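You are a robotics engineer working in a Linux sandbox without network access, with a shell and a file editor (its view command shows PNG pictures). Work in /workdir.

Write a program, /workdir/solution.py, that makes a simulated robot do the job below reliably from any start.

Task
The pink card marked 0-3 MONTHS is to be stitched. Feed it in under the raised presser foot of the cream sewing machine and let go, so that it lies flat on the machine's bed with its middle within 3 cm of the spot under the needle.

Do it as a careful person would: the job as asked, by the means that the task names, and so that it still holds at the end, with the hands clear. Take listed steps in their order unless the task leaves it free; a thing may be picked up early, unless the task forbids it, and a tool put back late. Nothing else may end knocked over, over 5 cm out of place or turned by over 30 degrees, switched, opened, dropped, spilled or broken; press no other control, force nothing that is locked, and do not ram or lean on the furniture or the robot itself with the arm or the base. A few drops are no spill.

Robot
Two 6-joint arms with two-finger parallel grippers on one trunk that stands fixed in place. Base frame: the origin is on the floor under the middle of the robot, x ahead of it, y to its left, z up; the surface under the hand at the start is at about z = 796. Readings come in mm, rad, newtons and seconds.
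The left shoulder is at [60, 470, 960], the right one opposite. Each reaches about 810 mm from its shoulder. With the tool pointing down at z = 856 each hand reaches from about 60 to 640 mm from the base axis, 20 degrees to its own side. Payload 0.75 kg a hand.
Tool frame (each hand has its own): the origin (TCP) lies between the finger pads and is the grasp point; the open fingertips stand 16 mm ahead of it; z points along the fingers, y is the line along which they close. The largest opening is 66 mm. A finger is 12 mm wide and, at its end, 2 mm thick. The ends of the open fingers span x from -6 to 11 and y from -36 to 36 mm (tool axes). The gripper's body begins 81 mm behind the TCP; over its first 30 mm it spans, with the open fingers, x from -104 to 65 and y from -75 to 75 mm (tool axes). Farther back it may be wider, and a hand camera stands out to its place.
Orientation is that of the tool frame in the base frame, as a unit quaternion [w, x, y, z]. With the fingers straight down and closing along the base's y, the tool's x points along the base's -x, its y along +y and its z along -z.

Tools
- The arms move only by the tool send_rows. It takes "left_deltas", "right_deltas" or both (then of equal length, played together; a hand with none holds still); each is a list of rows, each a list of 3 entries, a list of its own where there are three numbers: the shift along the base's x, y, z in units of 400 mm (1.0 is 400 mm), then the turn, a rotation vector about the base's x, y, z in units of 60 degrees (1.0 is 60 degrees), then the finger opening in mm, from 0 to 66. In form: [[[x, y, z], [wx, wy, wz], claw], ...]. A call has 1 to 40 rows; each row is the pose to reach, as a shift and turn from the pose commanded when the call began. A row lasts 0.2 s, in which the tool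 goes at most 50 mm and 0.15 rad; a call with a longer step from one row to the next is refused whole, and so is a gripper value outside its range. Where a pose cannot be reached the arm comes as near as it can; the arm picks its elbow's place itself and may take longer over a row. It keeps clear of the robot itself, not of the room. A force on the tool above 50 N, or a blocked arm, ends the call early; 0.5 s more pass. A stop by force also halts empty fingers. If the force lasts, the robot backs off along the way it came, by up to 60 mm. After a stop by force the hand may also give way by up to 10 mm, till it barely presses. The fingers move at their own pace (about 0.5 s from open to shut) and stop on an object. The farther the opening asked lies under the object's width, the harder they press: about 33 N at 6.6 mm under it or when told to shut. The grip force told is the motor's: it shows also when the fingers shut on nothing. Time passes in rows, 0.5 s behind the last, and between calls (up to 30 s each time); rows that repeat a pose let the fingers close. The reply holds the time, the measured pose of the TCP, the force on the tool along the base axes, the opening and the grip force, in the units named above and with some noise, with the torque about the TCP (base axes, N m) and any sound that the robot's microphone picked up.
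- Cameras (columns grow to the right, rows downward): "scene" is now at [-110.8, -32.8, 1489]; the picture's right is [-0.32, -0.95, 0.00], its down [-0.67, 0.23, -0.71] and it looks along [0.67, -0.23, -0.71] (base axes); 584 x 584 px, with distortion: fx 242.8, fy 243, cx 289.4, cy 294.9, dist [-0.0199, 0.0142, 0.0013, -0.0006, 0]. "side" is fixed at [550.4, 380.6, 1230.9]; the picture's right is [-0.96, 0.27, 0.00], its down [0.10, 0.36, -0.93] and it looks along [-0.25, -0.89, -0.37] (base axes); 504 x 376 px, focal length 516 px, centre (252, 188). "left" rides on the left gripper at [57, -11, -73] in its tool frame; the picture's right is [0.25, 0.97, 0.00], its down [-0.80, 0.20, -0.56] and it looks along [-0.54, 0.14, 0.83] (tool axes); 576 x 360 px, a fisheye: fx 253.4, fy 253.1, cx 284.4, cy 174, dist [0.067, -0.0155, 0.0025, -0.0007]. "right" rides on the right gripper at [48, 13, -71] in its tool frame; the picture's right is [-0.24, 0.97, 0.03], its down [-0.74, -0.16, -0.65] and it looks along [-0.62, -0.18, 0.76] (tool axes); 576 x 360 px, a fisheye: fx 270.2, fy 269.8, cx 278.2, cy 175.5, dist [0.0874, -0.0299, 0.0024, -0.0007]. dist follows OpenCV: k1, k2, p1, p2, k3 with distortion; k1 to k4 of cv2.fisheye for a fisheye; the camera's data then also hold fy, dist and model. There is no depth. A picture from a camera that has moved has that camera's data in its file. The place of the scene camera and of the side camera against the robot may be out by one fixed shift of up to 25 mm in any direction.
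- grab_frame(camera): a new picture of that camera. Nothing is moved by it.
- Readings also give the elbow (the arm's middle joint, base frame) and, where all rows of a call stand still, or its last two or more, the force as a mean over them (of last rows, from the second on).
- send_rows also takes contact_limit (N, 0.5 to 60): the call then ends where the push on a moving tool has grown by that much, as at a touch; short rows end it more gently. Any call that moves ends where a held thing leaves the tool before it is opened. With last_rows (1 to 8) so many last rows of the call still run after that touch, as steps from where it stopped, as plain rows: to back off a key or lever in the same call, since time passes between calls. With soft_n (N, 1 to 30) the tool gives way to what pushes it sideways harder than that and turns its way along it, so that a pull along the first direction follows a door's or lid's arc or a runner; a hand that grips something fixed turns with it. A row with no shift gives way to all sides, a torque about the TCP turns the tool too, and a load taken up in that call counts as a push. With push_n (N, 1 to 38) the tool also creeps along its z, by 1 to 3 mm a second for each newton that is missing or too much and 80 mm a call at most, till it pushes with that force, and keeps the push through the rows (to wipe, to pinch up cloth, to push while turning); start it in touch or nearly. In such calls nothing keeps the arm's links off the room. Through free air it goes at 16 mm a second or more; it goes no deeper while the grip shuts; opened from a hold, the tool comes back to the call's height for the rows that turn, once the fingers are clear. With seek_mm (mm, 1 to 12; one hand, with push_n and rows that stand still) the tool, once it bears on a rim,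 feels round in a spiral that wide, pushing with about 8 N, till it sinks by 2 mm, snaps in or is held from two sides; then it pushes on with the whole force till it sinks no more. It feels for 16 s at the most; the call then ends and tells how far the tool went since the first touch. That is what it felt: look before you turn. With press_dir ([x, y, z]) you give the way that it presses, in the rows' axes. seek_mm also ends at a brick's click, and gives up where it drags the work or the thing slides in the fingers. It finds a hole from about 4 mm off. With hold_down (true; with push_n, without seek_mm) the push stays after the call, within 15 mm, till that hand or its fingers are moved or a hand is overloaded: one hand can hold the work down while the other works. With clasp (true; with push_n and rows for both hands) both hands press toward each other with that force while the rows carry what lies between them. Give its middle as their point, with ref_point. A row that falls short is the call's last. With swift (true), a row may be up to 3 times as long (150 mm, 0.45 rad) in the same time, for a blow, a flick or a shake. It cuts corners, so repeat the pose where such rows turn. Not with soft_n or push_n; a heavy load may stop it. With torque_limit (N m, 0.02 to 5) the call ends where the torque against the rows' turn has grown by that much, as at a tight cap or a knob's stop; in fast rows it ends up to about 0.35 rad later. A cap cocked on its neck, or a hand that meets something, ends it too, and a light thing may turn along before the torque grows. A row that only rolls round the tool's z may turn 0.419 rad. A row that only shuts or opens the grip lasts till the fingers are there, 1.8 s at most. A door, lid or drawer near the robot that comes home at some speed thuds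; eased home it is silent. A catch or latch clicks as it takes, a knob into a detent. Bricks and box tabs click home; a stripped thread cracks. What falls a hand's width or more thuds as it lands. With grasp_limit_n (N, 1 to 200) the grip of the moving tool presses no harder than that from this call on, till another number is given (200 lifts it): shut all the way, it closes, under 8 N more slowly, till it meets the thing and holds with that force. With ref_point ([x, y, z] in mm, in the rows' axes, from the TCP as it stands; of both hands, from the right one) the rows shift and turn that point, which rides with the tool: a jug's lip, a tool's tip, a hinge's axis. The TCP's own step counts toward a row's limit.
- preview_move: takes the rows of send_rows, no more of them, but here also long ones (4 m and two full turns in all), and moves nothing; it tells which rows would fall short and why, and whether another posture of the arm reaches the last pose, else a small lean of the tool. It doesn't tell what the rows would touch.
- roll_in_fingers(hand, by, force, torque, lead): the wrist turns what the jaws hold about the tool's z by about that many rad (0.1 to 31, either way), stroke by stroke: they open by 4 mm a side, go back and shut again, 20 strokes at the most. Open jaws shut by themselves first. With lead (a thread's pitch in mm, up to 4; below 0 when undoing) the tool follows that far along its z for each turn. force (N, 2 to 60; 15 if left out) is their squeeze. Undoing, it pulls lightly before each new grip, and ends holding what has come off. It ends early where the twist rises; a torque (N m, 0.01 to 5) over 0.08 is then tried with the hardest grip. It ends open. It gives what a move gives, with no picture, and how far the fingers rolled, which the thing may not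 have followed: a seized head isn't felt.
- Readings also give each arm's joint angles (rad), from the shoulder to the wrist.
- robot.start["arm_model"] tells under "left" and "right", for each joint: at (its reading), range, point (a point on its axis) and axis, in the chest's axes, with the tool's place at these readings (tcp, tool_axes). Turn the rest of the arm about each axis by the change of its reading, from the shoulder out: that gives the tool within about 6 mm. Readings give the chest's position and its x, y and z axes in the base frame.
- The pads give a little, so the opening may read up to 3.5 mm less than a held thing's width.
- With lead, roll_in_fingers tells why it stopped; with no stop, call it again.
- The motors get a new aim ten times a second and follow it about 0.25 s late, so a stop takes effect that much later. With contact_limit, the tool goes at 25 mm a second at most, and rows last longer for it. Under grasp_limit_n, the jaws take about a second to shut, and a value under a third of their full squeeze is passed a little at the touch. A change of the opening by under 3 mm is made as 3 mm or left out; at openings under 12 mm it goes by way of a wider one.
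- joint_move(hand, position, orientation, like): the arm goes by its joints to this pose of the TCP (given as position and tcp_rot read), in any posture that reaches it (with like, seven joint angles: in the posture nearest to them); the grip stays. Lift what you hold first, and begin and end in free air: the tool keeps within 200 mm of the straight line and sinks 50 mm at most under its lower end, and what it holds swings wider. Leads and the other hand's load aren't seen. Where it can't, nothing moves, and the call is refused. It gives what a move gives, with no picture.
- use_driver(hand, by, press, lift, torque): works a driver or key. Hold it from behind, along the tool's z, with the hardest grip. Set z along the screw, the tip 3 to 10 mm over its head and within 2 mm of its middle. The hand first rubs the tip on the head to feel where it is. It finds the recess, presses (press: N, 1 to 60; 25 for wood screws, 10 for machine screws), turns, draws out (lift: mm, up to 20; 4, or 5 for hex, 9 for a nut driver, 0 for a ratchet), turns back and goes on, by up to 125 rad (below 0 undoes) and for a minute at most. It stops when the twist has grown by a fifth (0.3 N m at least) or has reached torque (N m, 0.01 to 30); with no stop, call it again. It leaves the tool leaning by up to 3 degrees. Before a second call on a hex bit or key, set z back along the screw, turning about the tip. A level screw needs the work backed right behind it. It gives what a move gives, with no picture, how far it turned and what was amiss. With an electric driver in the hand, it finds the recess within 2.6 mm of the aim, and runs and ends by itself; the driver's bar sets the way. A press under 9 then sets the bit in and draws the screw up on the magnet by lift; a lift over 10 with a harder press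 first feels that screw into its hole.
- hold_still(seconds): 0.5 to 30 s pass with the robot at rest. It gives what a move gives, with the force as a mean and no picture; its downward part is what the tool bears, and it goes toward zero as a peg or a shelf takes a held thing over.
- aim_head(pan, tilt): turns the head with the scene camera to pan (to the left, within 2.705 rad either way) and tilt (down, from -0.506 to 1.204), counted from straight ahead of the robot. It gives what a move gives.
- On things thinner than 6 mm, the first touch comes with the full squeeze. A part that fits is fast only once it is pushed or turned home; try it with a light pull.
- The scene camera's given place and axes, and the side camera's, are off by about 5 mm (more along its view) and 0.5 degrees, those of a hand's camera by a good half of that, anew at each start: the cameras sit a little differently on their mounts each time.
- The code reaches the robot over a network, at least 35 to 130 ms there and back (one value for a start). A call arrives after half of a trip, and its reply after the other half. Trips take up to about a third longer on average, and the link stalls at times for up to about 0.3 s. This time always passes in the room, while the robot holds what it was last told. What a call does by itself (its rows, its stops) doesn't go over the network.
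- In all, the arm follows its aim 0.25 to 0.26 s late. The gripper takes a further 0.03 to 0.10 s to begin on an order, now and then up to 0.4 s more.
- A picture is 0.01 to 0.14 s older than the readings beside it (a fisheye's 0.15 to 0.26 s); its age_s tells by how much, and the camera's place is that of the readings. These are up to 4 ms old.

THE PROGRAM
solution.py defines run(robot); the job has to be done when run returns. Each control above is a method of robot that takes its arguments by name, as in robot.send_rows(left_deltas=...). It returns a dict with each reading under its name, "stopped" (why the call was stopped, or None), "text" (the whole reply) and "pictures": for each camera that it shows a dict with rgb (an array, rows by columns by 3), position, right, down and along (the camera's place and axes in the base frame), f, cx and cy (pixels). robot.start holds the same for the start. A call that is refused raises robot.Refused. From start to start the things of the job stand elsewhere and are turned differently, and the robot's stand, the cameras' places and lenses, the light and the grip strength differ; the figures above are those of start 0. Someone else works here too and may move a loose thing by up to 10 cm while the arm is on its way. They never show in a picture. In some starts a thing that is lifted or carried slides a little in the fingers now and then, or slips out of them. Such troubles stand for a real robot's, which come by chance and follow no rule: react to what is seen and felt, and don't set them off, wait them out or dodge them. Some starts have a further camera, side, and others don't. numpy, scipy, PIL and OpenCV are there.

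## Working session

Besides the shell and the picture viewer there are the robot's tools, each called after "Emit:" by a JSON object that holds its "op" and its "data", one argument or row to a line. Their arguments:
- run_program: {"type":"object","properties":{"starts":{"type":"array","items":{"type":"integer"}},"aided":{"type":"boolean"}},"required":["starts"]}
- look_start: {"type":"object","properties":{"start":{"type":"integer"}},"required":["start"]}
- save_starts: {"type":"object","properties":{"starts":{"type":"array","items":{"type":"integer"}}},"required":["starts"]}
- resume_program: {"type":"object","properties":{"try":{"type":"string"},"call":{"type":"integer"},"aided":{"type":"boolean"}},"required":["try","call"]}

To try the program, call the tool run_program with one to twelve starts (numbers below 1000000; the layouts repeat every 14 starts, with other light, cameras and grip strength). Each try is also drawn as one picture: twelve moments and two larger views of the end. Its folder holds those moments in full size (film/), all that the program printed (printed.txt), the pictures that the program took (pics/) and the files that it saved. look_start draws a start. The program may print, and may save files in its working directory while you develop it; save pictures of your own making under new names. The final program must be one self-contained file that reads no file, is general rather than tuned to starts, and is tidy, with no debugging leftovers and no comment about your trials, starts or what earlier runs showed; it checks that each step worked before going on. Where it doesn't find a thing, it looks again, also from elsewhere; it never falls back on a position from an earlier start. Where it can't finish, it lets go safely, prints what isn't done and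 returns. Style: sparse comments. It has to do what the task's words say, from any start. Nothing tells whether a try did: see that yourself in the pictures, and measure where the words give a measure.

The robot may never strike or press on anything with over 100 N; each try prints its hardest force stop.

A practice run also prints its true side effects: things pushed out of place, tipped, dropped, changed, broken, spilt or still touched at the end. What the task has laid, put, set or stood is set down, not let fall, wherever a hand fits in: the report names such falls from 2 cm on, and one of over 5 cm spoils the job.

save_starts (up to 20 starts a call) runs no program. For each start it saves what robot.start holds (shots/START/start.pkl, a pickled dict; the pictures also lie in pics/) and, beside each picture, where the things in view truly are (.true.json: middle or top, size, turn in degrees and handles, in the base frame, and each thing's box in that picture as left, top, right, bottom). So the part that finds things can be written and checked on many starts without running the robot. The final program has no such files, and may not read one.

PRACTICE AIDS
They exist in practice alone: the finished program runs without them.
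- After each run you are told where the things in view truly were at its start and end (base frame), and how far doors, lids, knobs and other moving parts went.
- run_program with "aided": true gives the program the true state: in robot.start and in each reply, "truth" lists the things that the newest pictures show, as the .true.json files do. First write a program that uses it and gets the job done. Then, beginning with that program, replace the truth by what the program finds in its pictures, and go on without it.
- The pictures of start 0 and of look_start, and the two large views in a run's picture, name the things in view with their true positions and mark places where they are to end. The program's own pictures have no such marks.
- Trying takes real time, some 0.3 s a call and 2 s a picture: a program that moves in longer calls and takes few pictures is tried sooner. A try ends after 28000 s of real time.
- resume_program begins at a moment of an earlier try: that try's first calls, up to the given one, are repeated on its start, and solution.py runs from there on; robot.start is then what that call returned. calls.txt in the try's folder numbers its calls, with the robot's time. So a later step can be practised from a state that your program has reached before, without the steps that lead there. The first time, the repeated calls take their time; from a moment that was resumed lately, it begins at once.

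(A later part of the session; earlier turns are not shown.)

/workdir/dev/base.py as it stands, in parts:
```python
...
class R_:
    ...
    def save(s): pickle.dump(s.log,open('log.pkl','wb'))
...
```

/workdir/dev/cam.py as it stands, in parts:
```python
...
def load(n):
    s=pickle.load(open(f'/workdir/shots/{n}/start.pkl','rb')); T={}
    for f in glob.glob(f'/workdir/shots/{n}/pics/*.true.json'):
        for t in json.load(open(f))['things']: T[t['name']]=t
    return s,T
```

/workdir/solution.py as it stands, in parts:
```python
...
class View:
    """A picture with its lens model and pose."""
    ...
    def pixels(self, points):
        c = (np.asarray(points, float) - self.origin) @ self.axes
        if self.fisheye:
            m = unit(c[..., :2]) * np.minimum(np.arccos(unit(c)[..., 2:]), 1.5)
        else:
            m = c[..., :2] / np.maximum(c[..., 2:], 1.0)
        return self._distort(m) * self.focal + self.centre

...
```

```bash
cd /workdir; sed -n 500,980p solution.py
```

```text
        if cost >= best[0]:
            break
        more, result = rate(option)
        if cost + more < best[0]:
            best = (cost + more, result)
    return best


class Arm:
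    """One arm's model and motions. shift and twist say how far the hand truly is from its reading."""

    def __init__(self, robot, side, readings):
        self.robot, self.side, self.readings = robot, side, readings
        self.sign = 1 if side == "right" else -1
        self.senses = np.array([self.sign, 1, 1, self.sign, 1, self.sign])
        self.shoulder = np.add(readings["chest position"], readings["arm_model"][side]["point"][1])
        self.way_out, self.backward = [], np.zeros(6, bool)
        self.shift, self.twist = np.zeros(3), np.eye(3)

    def read_pose(self):
        w, x, y, z = self.readings[self.side + "_tcp_rot"]
        return np.array(self.readings[self.side + "_position"], float), Rotation.from_quat([x, y, z, w]).as_matrix()

    def pose(self):
        position, axes = self.read_pose()
        return position + self.shift, self.twist @ axes

    def width(self):
        return float(np.clip(self.readings[self.side + "_width"], 0, 66))

    def camera(self):
        point, axes = self.pose()
        return point + axes @ [52, 0, -72]

    def fit_error(self, view, rim, trust, corners, spread, thick=0.0):
        """The shift and turn of the hand that make its camera see the corners on this rim."""
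        point = self.read_pose()[0]
        offset = corners.mean(0) - flat_box(view, rim, corners[0, 2])[0].origin
        return Outline(view, rim, trust, lambda x: point + (corners - x[:3] - point) @ turn_by(x[3:]),
                       [spread] * 3 + [3.5] * 3, thick, np.r_[offset, 0, 0, 0])

    def joints(self):
        angles = np.array(self.readings[self.side + "_joint angles"])
        return np.delete(angles, 2) * self.senses

    def chain(self, q):
        """Elbows, wrists, tool points and tool axes for rows of joint angles."""
        upper = Rotation.from_euler("ZY", np.c_[q[:, 0], q[:, 1] + CRANK])
        fore = Rotation.from_euler("ZY", np.c_[q[:, 0], q[:, 1] + q[:, 2] - np.pi / 2])
        axes = (fore * Rotation.from_euler("XYX", q[:, 3:])).as_matrix() @ LEVEL_TOOL
        elbow = self.shoulder + upper.apply([0, 0, UPPER])
        wrist = elbow + fore.apply([FORE, 0, 0])
        return elbow, wrist, wrist + HAND * axes[:, :, 2], axes

    def solve(self, poses, after=None):
        """Joint angles for the poses, with the wrist bent one way throughout (as in after, if given), or None."""
        points, axes = np.array([p[0] for p in poses]), np.array([p[1] for p in poses])
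        wrist = points - HAND * axes[:, :, 2] - self.shoulder
        cos = ((wrist ** 2).sum(1) - UPPER ** 2 - FORE ** 2) / (2 * UPPER * FORE)
        if np.abs(cos).max() >= 1:
            return None
        bend, waist = np.arccos(cos), np.arctan2(wrist[:, 1], wrist[:, 0])
        lean = np.arccos(unit(wrist)[:, 2]) - np.arctan2(FORE * np.sin(bend), UPPER + FORE * cos)
        m = Rotation.from_euler("ZY", np.c_[waist, lean + bend - np.pi / 2]).inv().as_matrix() @ axes @ LEVEL_TOOL.T
        paths = [np.c_[waist, lean - CRANK, bend + CRANK, np.arctan2(s * m[:, 1, 0], -s * m[:, 2, 0]),
                       s * np.arccos(np.clip(m[:, 0, 0], -1, 1)), np.arctan2(s * m[:, 0, 1], s * m[:, 0, 2])]
                 for s in (1, -1)]
        if after is not None:
            return paths[int(after[4] < 0)]
        return min(paths, key=lambda path: np.abs(path[:, 3]).max() + 9 * (not in_range(path)))

    def balls(self, q, width):
        """The arm as balls: their middles for each row of q, their radii, and which are on the fingers."""
        fingers = [(x * a, y * (width / 2 + b), z, r) for x in (-1, 1) for y in (-1, 1)
                   for a, b, z, r in ((6, 4, 0, 5), (12, 10, -25, 10), (19, 13, -52, 13))]
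        rail = [(x, y, -93, 17) for x in (-9, 9) for y in (-63, -38, 38, 63)]
        body = [(-82, -8, -126, 30), (-82, 8, -126, 30), (58, 12 * self.sign, -80, 17),
                (-5, 0, -116, 37), (0, 0, -160, 36), (0, 0, -200, 38)]
        tool = np.array(fingers + rail + body, float)
        elbow, wrist, point, axes = self.chain(q)
        links = [elbow + (wrist - elbow) * t for t in (0, 0.25, 0.45, 0.65, 0.83)]
        links += [elbow + (self.shoulder - elbow) * t for t in (0.2, 0.4, 0.6)]
        middles = np.concatenate([point[:, None] + tool[:, :3] @ axes.transpose(0, 2, 1), np.stack(links, 1)], 1)
        radii = np.r_[tool[:, 3], [36.0] * len(links)]
        return middles, radii, np.arange(len(radii)) < len(fingers)

    def hides(self, view, pixels):
        middles, radii, _ = self.balls(self.joints()[None], self.width())
        return shaded(view.origin, view.rays(pixels), middles[0] + self.shift, radii + 8)

    def rate(self, poses, width, room, after=None, watched=None, fingers_free=True):
        """(cost, joint path) of going through the poses; watched are points the head should see at the end."""
        q = self.solve(poses, after)
        if q is None or not in_range(q) or np.abs(q[:, 4]).min() < 0.15 or (np.abs(np.diff(q, axis=0)) > 1.4).any():
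            return np.inf, None
        middles, radii, fingers = self.balls(q, width)
        gaps = room.distance(middles) - radii
        gap = gaps[:, ~fingers].min()
        if gap < 7 or (fingers_free and gaps[:, fingers].min() < 1):
            return np.inf, None
        cost = (max(28 - gap, 0) / 7) ** 2 + 5 * max(0.8 - q[:, 2].min(), 0) + 8 * max(q[:, 2].max() - 2.35, 0)
        cost += 5 * max(0.3 - np.abs(q[:, 4]).min(), 0) + 5 * max(np.abs(q[:, 4]).max() - 1.45, 0)
        if watched is not None:
            cost += 4 * shaded(room.eye, unit(watched - room.eye), middles[-1], radii + 4).mean()
        return cost, q

    def slack(self, q):
        """How much farther each joint trails its command when it turns backward than when it turns forward."""
        wrist = self.chain(q[None])[1][0] - self.shoulder
        return np.array([5, 8 + 0.072 * np.hypot(*wrist[:2]), 15, 4, 6, 4]) / 1000

    def play(self, path, width, **options):
        """Run along a joint path from its first row, taking up the slack of each joint that reverses."""
        at = path[0]
        aims, widths = [at - self.backward * self.slack(at)], []
        for q, w in zip(path[1:], np.broadcast_to(width, len(path) - 1)):
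            moves = np.abs(q - at) > 0.002
            backward = np.where(moves, q < at, self.backward)
            if (backward != self.backward)[1:3].any():
                aims.append(at - backward * self.slack(at))
                widths.append(w)
            at, self.backward = np.where(moves, q, at), backward
            aims.append(at - backward * self.slack(at))
            widths.append(w)
        poses = list(zip(*self.chain(np.array(aims))[2:]))
        steps = [(*pose, float(w)) for a, b, w in zip(poses, poses[1:], widths)
                 for pose in between(a, b, rows_needed(a, b, 49, 0.148))]
        for first in range(0, len(steps), 40):
            start = steps[first - 1] if first else poses[0]
            rows = [[((p - start[0]) / 400).tolist(),
                     (Rotation.from_matrix(axes @ start[1].T).as_rotvec(degrees=True) / 60).tolist(), w]
                    for p, axes, w in steps[first:first + 40]]
            self.send(rows, **options)

    def call(self, control, **arguments):
        try:
            reply = control(**arguments)
        except self.robot.Refused as refusal:
            raise Setback(f"a move was refused: {refusal}") from refusal
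        self.readings.update(reply)
        if reply["stopped"]:
            self.backward = np.zeros(6, bool)       # the command has dropped to the measured pose
            raise Setback(f"a move ended early: {reply['stopped']}")

    def send(self, rows, **options):
        self.call(self.robot.send_rows, **{self.side + "_deltas": rows}, **options)

    def trace(self, poses, width, **options):
        """Go through the poses, one a row."""
        read = [(point - self.shift, self.twist.T @ axes) for point, axes in poses]
        path = self.solve([self.read_pose()] + read, self.joints())
        if path is None:
            raise Setback(f"a pose is out of the {self.side} arm's reach")
        self.play(path, width, **options)

    def follow(self, poses, width, step=25, **options):
        """Go along straight lines through the poses."""
        path = [self.pose()]
        for pose in poses:
            path += between(path[-1], pose, rows_needed(path[-1], pose, step))
        self.trace(path[1:], width, **options)

    def reach(self, pose, width, step=25, within=2.5):
        """Go straight to the pose and make up for what the soft joints lag."""
        for _ in range(3):
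            self.follow([pose], width, step)
            miss = np.linalg.norm(self.pose()[0] - pose[0])
            if miss < within:
                return
            if miss > 22:
                break
        if miss > 8:
            raise Setback(f"the {self.side} hand fell {miss:.0f} mm short")

    def set_fingers(self, widths):
        self.trace([self.pose()] * len(widths), widths)

    def hover(self, pose, width):
        """Come in along the fingers to a little above this pose."""
        point, axes = pose
        self.set_fingers([width])
        self.way_out = [-60 * axes[:, 2]]
        self.follow([(point + 20 * UP - 30 * axes[:, 2], axes)], width)
        self.reach(raised(pose, 20), width, step=12)
        self.way_out.insert(0, 32 * UP)

    def press_down(self, pose, width, lag):
        """Sink onto what the fingers should meet at about this pose, till the hand stays lag mm behind its command."""
        self.hover(pose, width)
        self.follow([raised(pose, 12)], width, step=4)
        heights = [self.pose()[0][2]]
        while heights[-1] > pose[0][2] - 25:
            self.send([[[0, 0, -SINK / 400], [0, 0, 0], width]])
            heights = heights[-5:] + [self.pose()[0][2]]
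            if heights[-1] - heights[0] + SINK * (len(heights) - 1) >= lag:
                return
        raise Setback("the fingers found nothing to bear on")

    def back_out(self):
        """Leave the work by the shifts noted on the way in."""
        while self.way_out:
            point, axes = self.pose()
            self.follow([(point + self.way_out.pop(0), axes)], self.width(), step=20)

    def travel(self, goal, room, width=66):
        """Go by the joints to goal, through the way point that keeps best clear of the room."""
        start, random = self.joints(), np.random.default_rng(0)
        if np.abs(goal - start).max() < 0.04:
            return

        def path_by(via, count):
            t = np.linspace(0, 1, count + 1)[:, None]
            return start + (goal - start) * t + 4 * t * (1 - t) * via

        ends = self.balls(np.array([start, goal]), width)[0]
        bulge = 0.15 * np.linalg.norm(ends[1] - ends[0], axis=1).max() * np.sin(np.linspace(0, np.pi, 31))

        def rate(via):
            q = path_by(via, 30)
            if (q < np.minimum(LOWEST, start) - 0.03).any() or (q > np.maximum(HIGHEST, start) + 0.03).any():
                return np.inf, None
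            middles, radii, _ = self.balls(q, width)
            gap = (room.distance(middles) - radii).min(1)
            wanted = np.minimum(np.linspace(gap[0], gap[-1], 31) + bulge, 70)
            spare = gap.min() - min(gap[0], gap[-1], 25)
            return np.mean((np.maximum(wanted - gap, 0) / 18) ** 2) - min(spare, 0), (via, spare)

        vias = [np.zeros(6)] + [random.normal([0, -0.3, 0, 0, 0, 0], [0.2, 0.25, 0.3, 0.1, 0.3, 0.3]) * size
                                for size in np.linspace(0.2, 1.5, 150)]
        _, found = cheapest([(2 * np.linalg.norm(via), via) for via in vias], rate)
        if found is None or found[1] < -15:
            raise Setback(f"no clear way for the {self.side} arm")
        for count in range(2, 120, 2):
            path = path_by(found[0], count)
            poses = list(zip(*self.chain(path)[2:]))
            if all(rows_needed(a, b, 40) == 1 for a, b in zip(poses, poses[1:])):
                break
        # Rows cannot take the wrist or the elbow through its straight posture; that stretch is gone by the joints.
        bends = np.minimum(np.abs(path[:, 4]), path[:, 2] - CRANK)
        straight = np.flatnonzero(bends < 0.25)
        if bends.min() < 0.12:
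            if straight[0] > 0:
                self.play(path[:straight[0] + 1], width)
            self.turn_joints(path[straight[-1]])
            path = np.vstack([self.joints(), path[straight[-1] + 1:]])
        self.play(np.vstack([path, goal]), width)
        if np.abs(self.joints() - goal).max() > 0.25:
            raise Setback(f"the {self.side} arm did not get to its posture")

    def turn_joints(self, q):
        _, _, points, axes = self.chain(q[None])
        x, y, z, w = Rotation.from_matrix(axes[0]).as_quat().tolist()
        self.backward = q < self.joints()
        self.call(self.robot.joint_move, hand=self.side, position=points[0].tolist(), orientation=[w, x, y, z],
                  like=np.insert(q * self.senses, 2, 0).tolist())

    def rest_joints(self):
        return np.array([-0.75 * self.sign, -0.45, 1.45, 0.0, 1.85, 0.0])


# ---------------------------------------------------------------- the room and the plans

AIM = np.array([0.0, 8.0, 0.0])     # from the needle, a little toward the bed's open end
SHED_WIDTH = 22.0                   # the opening with which the card is let go


class Room:
    """What has been seen: bench, machine and other standing things, and the shared scale."""

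    def __init__(self, eye, scale, bench=None, machine=None, posts=()):
        self.eye, self.scale, self.bench, self.machine, self.posts = eye, scale, bench, machine, posts
        base = Place([0, 0, 0], 0)
        boxes = [(base, 1, [-220, -605, DECK_TOP - 60], [DECK_FRONT, 605, DECK_TOP]),
                 (base, 1, [-220, -70, DECK_TOP], [-70, 70, 1600])]
        boxes += [(base, 1, [0, y - 60, DECK_TOP], [120, y + 60, 985]) for y in (-470, 470)]
        if bench:
            boxes.append((bench, scale, [0, -1500, -37], [700, 1500, 0]))
            boxes.append((bench, scale, [35, -1500, -300], [700, 1500, 0]))
            boxes += [(post, scale, [-35, -35, 0], [35, 35, 135]) for post in posts]
        if machine:
            parts = [([-BED_FRONT, -295, -BED_HEIGHT], [92, BED_LEFT, 0]),      # bed
                     (HEAD_MIDDLE - HEAD, HEAD_MIDDLE + HEAD),
                     ([-55, -34, 105], [-35, 14, 160]),                         # tension dial
                     ([-65, 30, 105], [26, 64, 141]),                           # foot lever, with room to spare
                     ([-42, -295, 112], [58, 0, 232]),                          # arm
                     ([-70, -295, 0], [75, -175, 232]),                         # column
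                     ([-13, -10, 21], [22, 10, 27]),                            # presser foot
                     ([-4, -4, 21], [20, 4, 80])]                               # needle and bar
            boxes += [(machine, scale, low, high) for low, high in parts]
        self.boxes = [(Place(frame.world(np.add(high, low) / 2 * size), frame.yaw), np.subtract(high, low) / 2 * size)
                      for frame, size, low, high in boxes]

    def with_card(self, card):
        room = copy.copy(self)
        room.boxes = self.boxes + ([(card, np.r_[CARD * self.scale, 3])] if card else [])
        return room

    def distance(self, points):
        return np.min([box_distance(frame.local(points), half) for frame, half in self.boxes], 0)

    def inside_bed(self, points):
        """How far points lie inside the bed's sides."""
        u, v, _ = np.moveaxis(self.machine.local(points), -1, 0) / self.scale
        return np.min([u + BED_FRONT, 92 - u, BED_LEFT - v, v + 175], 0) * self.scale

    def from_foot(self, point):
        """How far a point lies from the presser foot, seen from above."""
        return box_distance(self.machine.local(point)[:2] / self.scale - [4.5, 0], [17.5, 10]) * self.scale

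    def inside_bench(self, points):
        return self.bench.local(points)[..., 0]

    def inside_card(self, card, points):
        return -box_distance(card.local(points)[..., :2], CARD * self.scale)

    def on_bed(self, card):
        return card.origin[2] > self.machine.origin[2] - 10

    def card_rim(self, card):
        return card.world([(*(CARD * p * self.scale), 0) for p in itertools.product((-1, 0, 1), repeat=2) if any(p)])

    def in_the_way(self, card):
        """Whether something stands where the card would lie."""
        return self.distance(self.card_rim(card) + 8 * UP).min() < 0

    def apart(self, card, goal):
        """How far the card is from the goal; on the bench its heading counts too."""
        turn = 0 if self.on_bed(goal) else wrap(card.yaw - goal.yaw, 180)
        return np.linalg.norm([*(card.origin - goal.origin)[:2], 1.5 * turn])


def on_lower_tip(tip, axes, width):
    """The pose that has the lower finger's tip at this point."""
    return tip - axes @ [0, -width / 2, TIP], axes


def grasp_poses(room, card, tip, yaw, pitch):
    """The lower finger comes in under the overhang and tilts the card up while the jaws shut."""
    axes, ahead, slope = tool_axes(yaw, pitch, 90), turn_z(yaw)[:, 0], np.radians(pitch)
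    beyond = ((room.card_rim(card) - tip) @ ahead).max()
    overlap = np.sum(room.inside_card(card, tip - np.arange(40)[:, None] * ahead) > 0)
    rises = np.linspace(-max(15, overlap * np.tan(slope) + 3), beyond * np.sin(slope) + 2, 12)
    tilts = np.arcsin(np.maximum(rises + overlap * np.sin(slope), 0) / (beyond + overlap))
    tips = tip + np.outer(rises, UP) + np.outer(1.15 * (beyond + overlap) * (1 - np.cos(tilts)), ahead)
    widths = np.linspace(66, 0, 12).tolist()
    scoop = [on_lower_tip(point, axes, width) for point, width in zip(tips, widths)]
    return dict(card=card, yaw=yaw, held=Place(Place(tip, yaw).local(card.origin), card.yaw - yaw),
                look=(card.origin + axes @ [14, 62, -118], axes),
                high=(scoop[0][0] - 50 * ahead + 22 * UP, axes),
                low=(scoop[0][0] - 42 * ahead + 3 * UP, axes), scoop=scoop, widths=widths)


def shed_poses(room, tip, yaw, pitch):
    """Poses and openings that draw the lower finger out from under the card.

    It gets steeper as it comes clear of the machine's head, so that the card slides off it; past the bed's side it
    sinks, which sets down a card that still clings to its pad."""
    backs = np.arange(0.0, 240, 6)
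    tips = tip - np.outer(backs + 4, turn_z(yaw)[:, 0])
    past = backs - backs[np.argmax(room.inside_bed(tips) < -7)]
    sinks, pitches = np.clip(1.4 * past[past < 56], 0, 28), np.minimum(pitch + backs / 2.1, 42)
    widths = SHED_WIDTH + 1.2 * sinks
    return [on_lower_tip(point + (7 - sink) * UP, tool_axes(yaw, dip, 90), width)
            for point, sink, dip, width in zip(tips, sinks, pitches, widths)], widths


def feed_poses(room, held, yaw, short, pitch):
    """The card goes in under the foot, to so far short of the aim; the hand begins to leave it at this pitch.

    held is the card's place in a level frame at the fingertips that heads along the fingers."""
    machine, scale = room.machine, room.scale
    hand = Place([0, 0, 0], machine.yaw + yaw)
    ahead, middle = hand.axes[:, 0], hand.world(held.origin)
    card = Place(machine.world(AIM) - short * unit(middle), hand.yaw + held.yaw)
    tip, beyond = card.origin - middle, room.card_rim(held)[:, 0].max()
    axes = tool_axes(hand.yaw, min(np.degrees(np.arcsin(13 / beyond)), 15), 90)
    shed, widths = shed_poses(room, tip, hand.yaw, pitch)
    return dict(card=card, yaw=yaw, tip=tip, shed=shed, widths=widths,
                look=(machine.world([PLATE_BEHIND * scale, 0, 82]) - 125 * scale * ahead + 14 * axes[:, 0], axes),
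                touch=on_lower_tip(machine.world(AIM) - 44 * scale * ahead + 2 * UP, tool_axes(hand.yaw, 25, 90), 0),
                before=on_lower_tip(tip + 25 * UP - (beyond - held.origin[0] + 45 * scale) * ahead, axes, CARD_THICK),
                fed=on_lower_tip(tip + 15 * UP, axes, CARD_THICK))


def carry_poses(room, grasp, feed):
    """Up and in over the bench, then across to above the pose before the foot."""
    inward, (point, axes), over = room.bench.axes[:, 0], grasp["scoop"][-1], raised(feed["before"], 8)
    top = np.r_[(point + 35 * inward)[:2], over[0][2]]
    return [(point + 20 * UP + 15 * inward, axes), (top, tool_axes(grasp["yaw"], 12, 90)), over]


class Planner:
    """Picks among ways to do a step. With variety above 0 it also takes second-best ones."""

    def __init__(self, arms, room, variety):
        self.arms, self.room, self.variety = arms, room, variety
        self.random = np.random.default_rng(variety)

    def choose(self, options, rate):
        return cheapest([(cost + 1.5 * self.variety * self.random.random(), option) for cost, option in options], rate)

    def look(self, card):
        """An arm and its joints for a look at the card from well above it, or None."""
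        room = self.room
        options = [(abs(pitch - 60) / 15 + abs(turn) / 40 + (190 - away) / 40 + 4 * (arm.side == "left"),
                    (arm, tool_axes(heading(card.origin - arm.shoulder) + turn, pitch), away))
                   for arm, turn, pitch, away in itertools.product(self.arms, (-30, 0, 30), (45, 60, 75), (190, 150))]

        def rate(option):
            arm, axes, away = option
            pose = (card.origin + axes @ [0.25 * away, 0, -away], axes)
            cost, q = arm.rate([pose], 66, room, watched=room.card_rim(card))
            if q is None:
                return np.inf, None
            middles, radii, _ = arm.balls(q, 66)
            return cost + max(70 - (room.distance(middles) - radii).min(), 0) / 8, (arm, q[0])

        return self.choose(options, rate)[1]

    def drags(self, card, goal, follows):
        """(cost, spot, stroke, end place) for pressing on the card's face, which follows by that share."""
        room, shift = self.room, (goal.origin - card.origin) * [1, 1, 0]
        if room.on_bed(card):
            grid, inside, ample = (range(-50, 51, 5), range(-27, 28, 6)), room.inside_bed, 20
        else:
            grid, inside, ample = (range(-52, 53, 13), range(-26, 27, 13)), room.inside_bench, 32
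        for u, v, share in itertools.product(*grid, (1, 0.85, 0.7, 0.55, 0.4, 0.25)):
            spot, stroke = card.world([u * room.scale, v * room.scale, CARD_THICK / 2]), share * shift
            support = min(inside(spot), inside(spot + stroke))
            if support >= 13:
                cost = (u / 50) ** 2 + (v / 22) ** 2 + max(ample - support, 0) / 5
                yield cost, spot, stroke, Place(card.origin + follows * stroke, card.yaw)

    def shoves(self, card, goal):
        """(cost, spot, stroke, end place) for pushing the card's edge with a fingertip.

        The tip is set down beside the card, or hangs beside the bed where the card overhangs it."""
        room, half = self.room, np.r_[CARD * self.room.scale, 0]
        inside = room.inside_bed if room.on_bed(card) else room.inside_bench
        for side, offset, slant in itertools.product(range(0, 360, 90), np.linspace(-1, 1, 9), range(-36, 37, 12)):
            contact, way = turn_z(side) @ [-1, offset, 0] * half, turn_z(card.yaw + side + slant)[:, 0]
            start, end, ends = card.world(contact), card, []
            hanging = room.on_bed(card) and inside(start) < 0
            if not (hanging if abs(offset) == 1 else abs(slant) <= 24):
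                continue
            if hanging and inside(start + way) - inside(start) < 0.8:       # it would graze along the bed's side
                continue
            for length in range(3, 91, 3):
                yaw = end.yaw + np.degrees(3 * np.cross(end.axes @ contact, way)[2] / (contact @ contact + half @ half))
                end = Place(start + length * way - turn_z(yaw) @ contact, yaw)
                strays = end.origin + np.outer([-0.4 * length, 0.4 * length], np.cross(UP, way))
                unsafe = inside(start + length * way) > -6 if hanging else inside(strays).min() < 13
                if unsafe or abs(card.yaw + slant - yaw) > (45 if hanging else 35):
                    break
                ends.append((room.apart(end, goal), length, end))
            if ends:
                _, length, end = min(ends)
                spot, stroke = start - 15 * way - CARD_THICK / 2 * UP, (length + 13) * way
                if hanging:
                    yield 1 + (slant / 50) ** 2, spot - 5 * way - 5 * UP, stroke + 8 * way, end
                elif inside(np.array([spot, spot + stroke])).min() > 13 and not room.in_the_way(end):
                    yield 2 + offset ** 2 + (slant / 30) ** 2, spot, stroke, end

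    def tip_leans(self, arm, card, on_face):
        """(cost, tool axes, axes for the look before, touching point, opening) for working with the shut tips."""
        if self.room.on_bed(card):
            for yaw, pitch in itertools.product(range(-105, 46, 15), (28, 36, 45)):
                axes = tool_axes(self.room.machine.yaw + yaw, pitch, 90)
                yield (45 - pitch) / 8, axes, axes, [0, -2, TIP], 0
            return
        ahead = heading(card.origin - arm.shoulder)
        for turn, pitch in itertools.product(range(-40, 41, 20), (36, 43, 50, 58, 66, 73, 80)):
            yield (abs(turn) / 60 + abs(pitch - (73 if on_face else 58)) / 9, tool_axes(ahead + turn, pitch),
                   tool_axes(ahead + turn, np.clip(pitch, 48, 66)), [11, 0, TIP], 0)

    def pad_leans(self):
        """The same for pressing with the upper finger's pad, while the lower finger hangs beside the bed."""
        for yaw, pitch in itertools.product(range(-105, 46, 15), (38, 45, 52)):
            axes = tool_axes(self.room.machine.yaw + yaw, pitch, 90)
            yield abs(pitch - 47) / 4 + (wrap(yaw, 90) / 30) ** 2, axes, axes, [0, 33, TIP], 66
```

```bash
cd /workdir; sed -n 980,1460p solution.py
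```

```text
    def slide(self, card, goal, follows):
        """A stroke that takes the card toward the goal, or None."""
        def useful(strokes):
            rated = [(self.room.apart(stroke[-1], goal) / self.room.apart(card, goal), stroke) for stroke in strokes]
            return [(stroke[0] + 18 * left, *stroke[1:]) for left, stroke in rated if left < 0.97]

        return self.stroke(card, useful(self.drags(card, goal, follows)), useful(self.shoves(card, goal)))

    def lay_flat(self, card, corners):
        """A stroke that pushes the foot of the leaning card sideways, so that it slips down, or None."""
        inward, shoves = card.axes[:, 0], []
        for (near, far), depth, slant in itertools.product((corners[1:3], corners[2:0:-1]), (18, 12, 6), (0.15, 0)):
            way = unit(unit(far - near) - slant * inward)
            shoves.append(((18 - depth) / 3 - slant, near + depth * inward - 28 * way, 100 * way, card))
        return self.stroke(card, [], shoves)

    def stroke(self, card, drags, shoves):
        """The best of these strokes with an arm and a lean to go with it, or None."""
        room, options = self.room, []
        for arm, (on_face, strokes) in itertools.product(self.arms, ((True, drags), (False, shoves))):
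            if np.linalg.norm(card.origin - arm.shoulder) < 860:
                leans = list(self.pad_leans() if on_face and room.on_bed(card) else self.tip_leans(arm, card, on_face))
                options += [(stroke[0] + lean[0] + 3 * (arm.side == "left"), (arm, on_face, *stroke[1:], *lean[1:]))
                            for stroke in strokes for lean in leans]

        def rate(option):
            arm, on_face, spot, stroke, end, axes, looking, touching, width = option
            lower_tip = spot + np.array([[-7, -width, 0], [7, -width, 0]]) @ axes.T
            if width and room.inside_bed(np.vstack([lower_tip, lower_tip + stroke])).max() > -8:
                return np.inf, None
            hanging = room.on_bed(card) and room.inside_bed(spot) < 0
            if hanging and abs(wrap(heading(axes[:, 2]) - heading(stroke))) > 18:
                return np.inf, None
            look = spot + looking @ [22, -15, -115] if room.on_bed(card) else card.origin + looking @ [12, 0, -110]
            press = spot - axes @ touching
            points = [press + 20 * UP, press + stroke + 30 * UP, press + stroke, press + stroke / 2, press]
            cost, q = arm.rate([(look, looking)] + [(point, axes) for point in points], width, room,
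                               watched=room.card_rim(card))
            return cost, q is not None and dict(arm=arm, joints=q[0], press=(press, axes), width=width,
                                                stroke=stroke, end=end, on_face=on_face, hanging=hanging)

        return self.choose(options, rate)[1]

    def feed(self, held, near=None, after=None):
        """(cost, feed) for laying the held card under the foot, with the hand heading near the given yaw."""
        room, options = self.room, []
        yaws = range(-90, 51, 10) if near is None else range(near - 20, near + 21, 10)
        shorts = (-4, 2, 8) if near is None else (-4, 2, 8, 16, 24, 32)
        for yaw, short, pitch in itertools.product(yaws, shorts, (34, 28, 22)):
            cost = (short + 4) / 4 + (34 - pitch) / 3 + (0 if near is None else abs(yaw - near) / 5)
            options.append((cost, (yaw, short, pitch)))

        def rate(option):
            feed = feed_poses(room, held, *option)
            gap = room.from_foot(feed["tip"])
            if gap < 14:
                return np.inf, None
            poses = [feed["before"], feed["look"], raised(feed["touch"], 30), feed["touch"], raised(feed["fed"], 10)]
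            poses += feed["shed"][::3] + feed["shed"][::-3] + [feed["before"]]
            cost, q = self.arms[0].rate(poses, SHED_WIDTH, room, after, fingers_free=False,
                                        watched=room.card_rim(feed["card"]) + feed["before"][0] - feed["fed"][0])
            return cost + max(22 - gap, 0) / 3, q is not None and dict(feed, joints=q[1])

        return self.choose(options, rate)

    def grips(self, card):
        """(cost, fingertips' place, turn) of the grips on what overhangs the bench's edge."""
        room = self.room
        for turn, across in itertools.product(range(-40, 71, 10), (0, -11, 11, -24, 24)):
            clear = room.inside_bench(card.origin) + 10 + 4 * abs(np.sin(np.radians(turn)))
            tips = card.origin + np.array([[-clear - out, across, 0] for out in range(0, 60, 2)]) @ room.bench.axes.T
            depths = room.inside_card(card, tips)
            first = np.argmax(depths <= 26)
            if depths[first] >= 13:
                yield max(23 - depths[first], 0) / 1.3 + (turn / 50) ** 2 + abs(across) / 20, tips[first], turn

    def take(self, cards):
        """Of (cost, card place) pairs, the best one with a grasp and a feed to go with it, or None."""
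        arm, room, feeds = self.arms[0], self.room, {}
        options = [(base + cost + (pitch - 10) / 7, (card, tip, room.bench.yaw + turn, pitch))
                   for base, card in cards for cost, tip, turn in self.grips(card) for pitch in (10, 15, 20, 26, 33)]

        def rate(option):
            grasp = grasp_poses(room, *option)
            held, scoop = grasp["held"], grasp["scoop"]
            cost, q = arm.rate([grasp["look"], grasp["high"], grasp["low"], scoop[0]], 66, room)
            if q is None:
                return np.inf, None
            key = (*np.round(held.origin / 4), round(held.yaw), q[-1, 4] > 0)
            if key not in feeds:
                feeds[key] = self.feed(held, after=q[-1])
            feed_cost, feed = feeds[key]
            if feed is None:
                return np.inf, None
            stops = scoop[-1:] + carry_poses(room, grasp, feed)
            way = stops[:1] + [p for a, b in zip(stops, stops[1:]) for p in between(a, b, rows_needed(a, b, 30, 0.2))]
            carry_cost, carried = arm.rate(way, 3, room, after=q[-1])
            if carried is None or min(room.distance(in_fingers(p, room.card_rim(held))).min() for p in way[2:]) < 6:
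                return np.inf, None
            return cost + feed_cost + carry_cost / 2, dict(grasp, joints=q[0], feed=feed)

        return self.choose(options, rate)[1]

    def edge_places(self, card):
        """(cost, place) for the places along the bench's edge to which the card could be slid."""
        room = self.room
        askew = wrap(card.yaw - room.bench.yaw, 180)
        turns = [(0, 0)] + [(2 + abs(askew) / 20, -askew)] * bool(abs(askew) > 15)
        for (cost, stay), (more, turn), along in itertools.product(((0, 17), (4, 13)), turns, range(-240, 601, 40)):
            shift = room.bench.axes @ [stay - room.inside_bench(card.origin), along, 0]
            place = Place(card.origin + shift, card.yaw + turn)
            if along <= 0 or room.machine.local(place.origin)[1] < 455 * room.scale:
                yield cost + more + abs(along) / 50, place

    def way_to_edge(self, card, place, follows):
        """The next goal on the way to that place: a card that has to be pushed along or turned keeps off the edge."""
        bench = self.room.bench
        along, turn = abs((place.origin - card.origin) @ bench.axes[:, 1]), abs(wrap(place.yaw - card.yaw, 180))
        if turn > 15 or (follows < 0.6 and along > 30):
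            return Place(place.origin + 45 * bench.axes[:, 0], place.yaw)
        return place


# ---------------------------------------------------------------- the job

HEAD_AIMS = [(-0.3, 0.75), (-0.55, 0.7), (0.1, 0.7), (-0.3, 0.95), (-0.9, 0.75), (0.6, 0.75)]


class Job:
    def __init__(self, robot):
        self.robot, self.readings = robot, dict(robot.start)
        self.arms = [Arm(robot, side, self.readings) for side in ("right", "left")]
        self.room = Room(np.array(robot.start["pictures"]["scene"]["position"], float), 1.0)
        self.eye_shift, self.surveyed, self.firmly = np.zeros(3), False, False
        self.card = self.card_view = self.leaning = None
        self.setbacks = self.strokes = 0
        self.follows = {False: 1.0, True: 1.0}      # how well the card goes with a finger on it, off and on the bed

    def planner(self):
        return Planner(self.arms, self.room, self.setbacks)

    def view(self, camera="scene"):
        view = View(self.robot.grab_frame(camera=camera)["pictures"][camera])
        return view.moved(self.eye_shift) if camera == "scene" else view

    def park(self, arm):
        arm.back_out()
        rest = arm.rest_joints()
        if self.room.machine is None:
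            arm.travel(np.r_[arm.joints()[0], rest[1:]], self.room)
        arm.travel(rest, self.room.with_card(self.card))

    def clear_hands(self):
        for arm in self.arms:
            self.park(arm)

    def bring(self, arm, joints):
        self.park(self.arms[arm is self.arms[0]])
        arm.back_out()
        arm.travel(joints, self.room.with_card(self.card))

    def map_room(self, view, z, scale, near):
        """Find the card near this place at height z, the bench's edge and the machine; True if all are there."""
        cards = [card for fit, card, _ in find_cards(view, z, scale)
                 if fit.score > 0.75 and np.linalg.norm(card.origin - near) < 150 and has_print(view, card, scale)]
        bench = cards and find_bench(view, cards[0])
        machine = bench and find_machine(view, bench, scale)
        if not machine or machine.local(cards[0].origin)[0] > 200:
            return False
        self.room = Room(view.origin, scale, bench, machine, find_posts(view, bench, machine, scale))
        self.card, self.card_view = cards[0], view
        return True

    def first_map(self):
        """Look round till card, bench and machine are in one picture, which is returned."""
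        for pan, tilt in HEAD_AIMS[self.setbacks % 2:]:
            self.robot.aim_head(pan=pan, tilt=tilt)
            view, tried = self.view(), []
            for _, card, size in find_cards(view, 860, 1.06, free_size=True):
                if sum(np.linalg.norm(card.origin - place) < 50 for place in tried) < 2:
                    tried.append(card.origin)
                    ratio = size / (view.origin[2] - 860)
                    scale = ratio * view.origin[2] / (1 + BENCH_HEIGHT * ratio)
                    if self.map_room(view, BENCH_HEIGHT * scale, scale, card.origin):
                        return view
        raise Setback("the card, the bench's edge and the sewing machine were not all found")

    def survey(self):
        """Map the room with the head, then tie that map to the arms by a hand's look at the card."""
        view = self.first_map()
        plan = self.planner().look(self.card)
        if plan is None:
            raise Setback("the card is out of reach")
        arm, card = plan[0], self.card.origin
        self.look_at_card(*plan)
        shift, z, scale = reconcile(view.origin, card, self.room.scale, -arm.shift, card - arm.camera())
        if not self.map_room(view.moved(shift), z, scale, card):
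            raise Setback("the head's and the hand's pictures do not agree")
        self.eye_shift, self.surveyed = self.eye_shift + shift, True

    def see_card(self, view):
        """(score, place) of the card as the head sees it lie on the bench or the bed."""
        room, found = self.room, []
        for frame in (room.bench, room.machine):
            for fit, card, _ in find_cards(view, frame.origin[2] + CARD_THICK / 2, room.scale, guess=self.card):
                over_bed = room.inside_bed(view.on_level(view.pixels(card.origin), room.machine.origin[2])) > -8
                expected = over_bed or np.linalg.norm(card.origin - self.card.origin) < 130
                if (over_bed == (frame is room.machine) and -20 < room.inside_bench(card.origin) < 450 * room.scale
                        and fit.score > (0.55 if expected else 0.75)):
                    found.append((fit.score, card))
        return max(found, key=lambda f: f[0], default=(0, None))

    def locate_card(self):
        room = self.room
        for aim in [None] + HEAD_AIMS[1:] + HEAD_AIMS[:1]:
            if aim:
                self.robot.aim_head(pan=aim[0], tilt=aim[1])
            view, self.leaning = self.view(), None
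            score, card = self.see_card(view)
            if score < 0.9:
                rival, corners = find_leaning(view, room.machine, room.scale)
                if rival > max(score + 0.1, 0.6):
                    middle = np.r_[corners.mean(0)[:2], room.bench.origin[2]]
                    card, self.leaning = Place(middle, heading(corners[0] - corners[1])), corners
            if card:
                self.card, self.card_view = card, view
                self.update_room(view)
                return
        raise Setback("the card is not seen on the bench or the bed")

    def update_room(self, view):
        """Note where the machine and the other standing things are now."""
        room = self.room
        machine = None if room.on_bed(self.card) else find_machine(view, room.bench, room.scale)
        if machine is None or np.linalg.norm(machine.origin - room.machine.origin) < 10:
            machine = room.machine
        posts = find_posts(view, room.bench, machine, room.scale)
        self.room = Room(room.eye, room.scale, room.bench, machine, posts or room.posts)

    def check_card(self):
        """Make sure that what the head sees of the card is still within its outline."""
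        if self.leaning is None and strayed_share(self.card_view, self.view(), self.card, self.room.scale) > 0.04:
            raise Setback("the card has been moved")

    def gauge(self, arm, joints, method):
        """Bring the arm to these joints and gauge its hand; if that keeps failing, its last gauge stands."""
        self.bring(arm, joints)
        try:
            method(arm)
        except Setback:
            if self.setbacks < 3:
                raise

    def look_at_card(self, arm, joints):
        self.gauge(arm, joints, self.gauge_on_card)
        self.check_card()

    def gauge_on_card(self, arm):
        """Learn from the hand's camera how the hand stands to the card."""
        view, card, scale = self.view(arm.side), self.card, self.room.scale
        spread = 10 if self.surveyed else 20

        def fits(contour):
            box, length, _ = flat_box(view, contour, card.origin[2])
            return np.linalg.norm(box.origin - card.origin) < 200 and 50 < length < 300

        fits = [arm.fit_error(view, *rim, card.world(rectangle(CARD * scale)), spread, CARD_THICK)
                for rim in pink_rims(view, fits)]
        fit = max(fits, key=lambda f: f.score, default=None)
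        if fit is None or fit.score < 0.55:
            raise Setback("the hand's camera does not show the card")
        if np.linalg.norm(fit.x[:3]) > 3.5 * spread or np.linalg.norm(fit.x[3:]) > 12:
            raise Setback("the card is no longer where it was seen")
        arm.shift, arm.twist = fit.x[:3], turn_by(fit.x[3:])

    def gauge_on_plate(self, arm):
        """Learn from the hand's camera how the hand stands to the needle plate."""
        view, machine, scale = self.view(arm.side), self.room.machine, self.room.scale
        view.rgb = cv2.morphologyEx(view.rgb, cv2.MORPH_CLOSE, cv2.getStructuringElement(cv2.MORPH_ELLIPSE, (9, 9)))
        levels = [Place(machine.origin + rise * UP, machine.yaw) for rise in range(-35, 36, 7)]
        contrast, seen = max((find_plate(view, level, scale, 45, range(-9, 10, 3)) for level in levels),
                             key=lambda found: found[0])
        rim = plate_rim(view, seen, scale, 6.0)
        for _ in range(2):
            if contrast < 0.5 or len(rim) < 30:
                raise Setback("the hand's camera does not show the needle plate")
            fit = arm.fit_error(view, rim, 1.0, plate_corners(machine, scale), 10)
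            rim = plate_rim(view.moved(fit.x[:3], fit.x[3:], arm.read_pose()[0]), machine, scale, 3.0)
        if fit.score < 0.35 or np.linalg.norm(fit.x[:3]) > 45 or np.linalg.norm(fit.x[3:]) > 12:
            raise Setback("the needle plate is not where it was seen")
        arm.shift, arm.twist = fit.x[:3], turn_by(fit.x[3:])

    def gauge_at_machine(self, arm, feed):
        """The hand's shift and twist at the machine, from a look at the plate and a touch on the bed."""
        self.gauge(arm, feed["joints"], self.gauge_on_plate)
        arm.press_down(feed["touch"], 0, lag=5)
        (point, axes), expected = arm.pose(), feed["touch"]
        arm.shift = arm.shift + UP * (expected[0] - point + TIP * (expected[1] - axes)[:, 2])
        arm.back_out()
        return arm.shift, arm.twist

    def stroke(self, plan):
        """Set a fingertip on or beside the card and draw it along."""
        if plan is None:
            raise Setback("no hand can slide the card from where it is")
        arm, width, on_bed = plan["arm"], plan["width"], self.room.on_bed(self.card)
        if self.leaning is None:
            self.look_at_card(arm, plan["joints"])
        else:
            self.bring(arm, plan["joints"])
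        if plan["hanging"]:
            arm.hover(plan["press"], width)
            arm.reach(plan["press"], width, step=6)
            arm.way_out.insert(0, -15 * unit(plan["stroke"]))
        elif on_bed:
            arm.press_down(plan["press"], width, lag=8 if self.firmly and plan["on_face"] else 3.3)
        else:
            arm.press_down(plan["press"], width, lag=6)
        self.check_card()
        point, axes = arm.pose()
        self.strokes += 1
        manner = dict(step=4) if on_bed else dict(step=10, push_n=3, press_dir=[0, 0, -1])
        arm.follow([(point + plan["stroke"], axes)], width, **manner)
        self.card = plan["end"]

    def slide(self, goal):
        """Move the card toward the goal with one stroke, and see how far it went."""
        room, before, on_bed = self.room, self.card, self.room.on_bed(self.card)
        plan = self.planner().slide(before, goal, self.follows[on_bed])
        self.stroke(plan)
        self.clear_hands()
        self.locate_card()
        if plan["on_face"]:
            gone = (self.card.origin - before.origin) @ unit(plan["stroke"])
            self.follows[on_bed] = np.clip(gone / np.linalg.norm(plan["stroke"]), 0.2, 1)
            if on_bed and self.follows[on_bed] < 0.5:
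                self.firmly = not self.firmly       # the friction decides which touch a single pad draws better with
        if room.apart(self.card, plan["end"]) > 0.7 * room.apart(before, plan["end"]):
            raise Setback("the card did not follow the finger")

    def scoop(self, arm, grasp):
        """Take the overhanging end of the card by its faces."""
        high, low, poses = grasp["high"], grasp["low"], grasp["scoop"]
        arm.follow([high], 66)
        arm.way_out = [high[0] - poses[0][0]]
        arm.reach(low, 66, step=12)
        self.check_card()
        arm.way_out = [low[0] - poses[0][0], high[0] - low[0]]
        arm.reach(poses[0], 66, step=10)
        self.check_card()
        try:
            arm.trace(poses[1:] + poses[-1:] * 2, grasp["widths"][1:] + [0, 0])
        except Setback:
            self.undo_scoop(arm, grasp)
            raise

    def undo_scoop(self, arm, grasp):
        poses, widths = grasp["scoop"], grasp["widths"]
        done = sum(width >= arm.width() for width in widths)
        arm.way_out = [grasp["low"][0] - poses[0][0], grasp["high"][0] - grasp["low"][0]]
        arm.trace(poses[:done][::-1], widths[:done][::-1])

    def put_back(self, arm, grasp, way):
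        """Retrace the way and lay the card down where it was taken."""
        first = grasp["scoop"][-1]
        gone = np.linalg.norm(arm.pose()[0] - first[0])
        arm.follow([pose for pose in way[:0:-1] if np.linalg.norm(pose[0] - first[0]) < gone] + way[:1], 0, step=15)
        arm.reach(first, 0, step=8)
        self.undo_scoop(arm, grasp)

    def holds_card(self, arm):
        return 0.15 < arm.width() < 8 or pink_at_fingers(self.view(arm.side), arm.read_pose())

    def see_held(self, arm, held):
        """The card's place in the fingers, as far as the head can see it."""
        if not self.holds_card(arm):
            raise Setback("the card is not in the fingers")
        return find_held(self.view(), arm, held, self.room.scale) or held

    def take_and_feed(self, grasp):
        arm, feed, held = self.arms[0], grasp["feed"], grasp["held"]
        at_machine = self.gauge_at_machine(arm, feed)
        self.look_at_card(arm, grasp["joints"])
        at_bench = arm.shift, arm.twist
        self.scoop(arm, grasp)
        self.strokes, arm.way_out = 0, []
        *way, over = carry_poses(self.room, grasp, feed)
        try:
            arm.follow(way, 0, step=15)
            held = self.see_held(arm, held)
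            arm.shift, arm.twist = at_machine
            arm.reach(over, 0, step=20, within=5)
            way.append(over)
            held = self.see_held(arm, held)
            feed = self.planner().feed(held, feed["yaw"], arm.joints())[1] or feed
            arm.reach(feed["before"], 0, step=12)
            arm.way_out = [feed["before"][0] - feed["fed"][0]]
            arm.reach(feed["fed"], 0, step=10, within=4)
        except Setback:
            if self.holds_card(arm):
                arm.shift, arm.twist = at_bench
                self.put_back(arm, grasp, way)
            self.card = Place([*arm.pose()[0][:2], self.card.origin[2]], self.card.yaw)
            raise
        self.let_go(arm, feed)

    def let_go(self, arm, feed):
        """Open, tilt the lower finger into a ramp and draw it out from under the card."""
        self.card, poses, widths = feed["card"], feed["shed"], feed["widths"]
        for _ in range(4):
            opening = np.maximum(np.repeat(np.linspace(8, SHED_WIDTH, 4), 2), arm.width())
            try:
                arm.set_fingers(opening[:1])
                arm.trace(between(arm.pose(), poses[0], len(opening)), opening)
                arm.trace(poses, widths)
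            except Setback:
                nearest = np.argmin([np.linalg.norm(point - arm.pose()[0]) for point, _ in poses])
                first = min(nearest + 2, len(poses) - 1)
                poses, widths = [raised(pose, 3) for pose in poses[first:]], widths[first:]
            else:
                arm.way_out = [40 * UP]
                return
        raise Setback("the fingers could not be drawn out from under the card")

    def off_needle(self):
        return np.linalg.norm(self.room.machine.local(self.card.origin)[:2])

    def near_enough(self):
        """Whether the card is well within 3 cm of the needle, with the same margin on either side of the aim."""
        off = np.abs(self.room.machine.local(self.card.origin) - AIM) + AIM
        return np.linalg.norm(off[:2]) <= min(20 + self.strokes + self.setbacks, 25)

    def step(self):
        """Do whatever the card's place calls for next; True when the job is done."""
        self.clear_hands()
        if self.surveyed:
            self.locate_card()
        else:
            self.survey()
        card, planner = self.card, self.planner()
        if self.leaning is not None:
            self.stroke(planner.lay_flat(card, self.leaning))
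            return False
        if self.room.on_bed(card):
            if self.near_enough():
                return True
            self.slide(Place(self.room.machine.world(AIM), card.yaw))
            return False
        places = [(1.5 + 0.3 * self.strokes + cost, place) for cost, place in planner.edge_places(card)]
        grasp = planner.take([(0, card)] + places)
        if grasp is None:
            raise Setback("there is no place at the bench's edge from which the card can be fed")
        if grasp["card"] is card:
            self.take_and_feed(grasp)
        else:
            self.slide(planner.way_to_edge(card, grasp["card"], self.follows[False]))
        return False


def run(robot):
    job = Job(robot)
    for _ in range(36):
        try:
            if job.step():
                print(f"Done: the card lies on the bed, its middle {job.off_needle():.0f} mm from the needle.")
                return
            job.setbacks = 0
        except Setback as setback:
            print(f"Setback: {setback}.")
            job.setbacks += 1
            if job.setbacks > 8:
                break
    try:
        job.clear_hands()
    except Setback as setback:
        print(f"The hands could not be cleared: {setback}.")
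    print("Not done: the card does not lie under the needle.")
```

```bash
cd /workdir; ls runs/044_start1000/film; python - <<'E'
from PIL import Image
import glob, json, numpy as np, sys, re
sys.path.insert(0,'/workdir')
import solution as S
ends={1000:(487,-144,995),1001:(571,-305,984),1002:(521,-234,866),1003:(606,-442,902),1004:(501,-250,1009),1005:(627,-591,1000),1006:(525,-191,900),1007:(713,-439,878),1008:(496,-414,862),1009:(800,-482,908),1010:(487,-448,872),1011:(554,-396,982)}
W=Image.new('RGB',(4*360,3*360))
for i,(s,p) in enumerate(ends.items()):
    f=sorted(glob.glob(f'runs/044_start{s}/pics/*_scene.png'))[-1]
    d=json.load(open(f[:-4]+'.json')); im=Image.open(f).convert('RGB'); d['rgb']=np.array(im)
    u,v=S.View(d).pixels(np.array(p,float))
    W.paste(im.crop((int(u-45),int(v-50),int(u+45),int(v+40))).resize((360,360),Image.LANCZOS),(i%4*360,i//4*360))
W.save('m1.png')
Image.open('runs/044_start1000/film.png').crop((170,740,520,820)).resize((1400,320),Image.LANCZOS).save('m2.png')
E
```

```text
00_0s.png
01_14s.png
02_21s.png
03_36s.png
04_50s.png
05_59s.png
06_72s.png
07_88s.png
08_92s.png
09_101s.png
10_114s.png
11_126s.png
```

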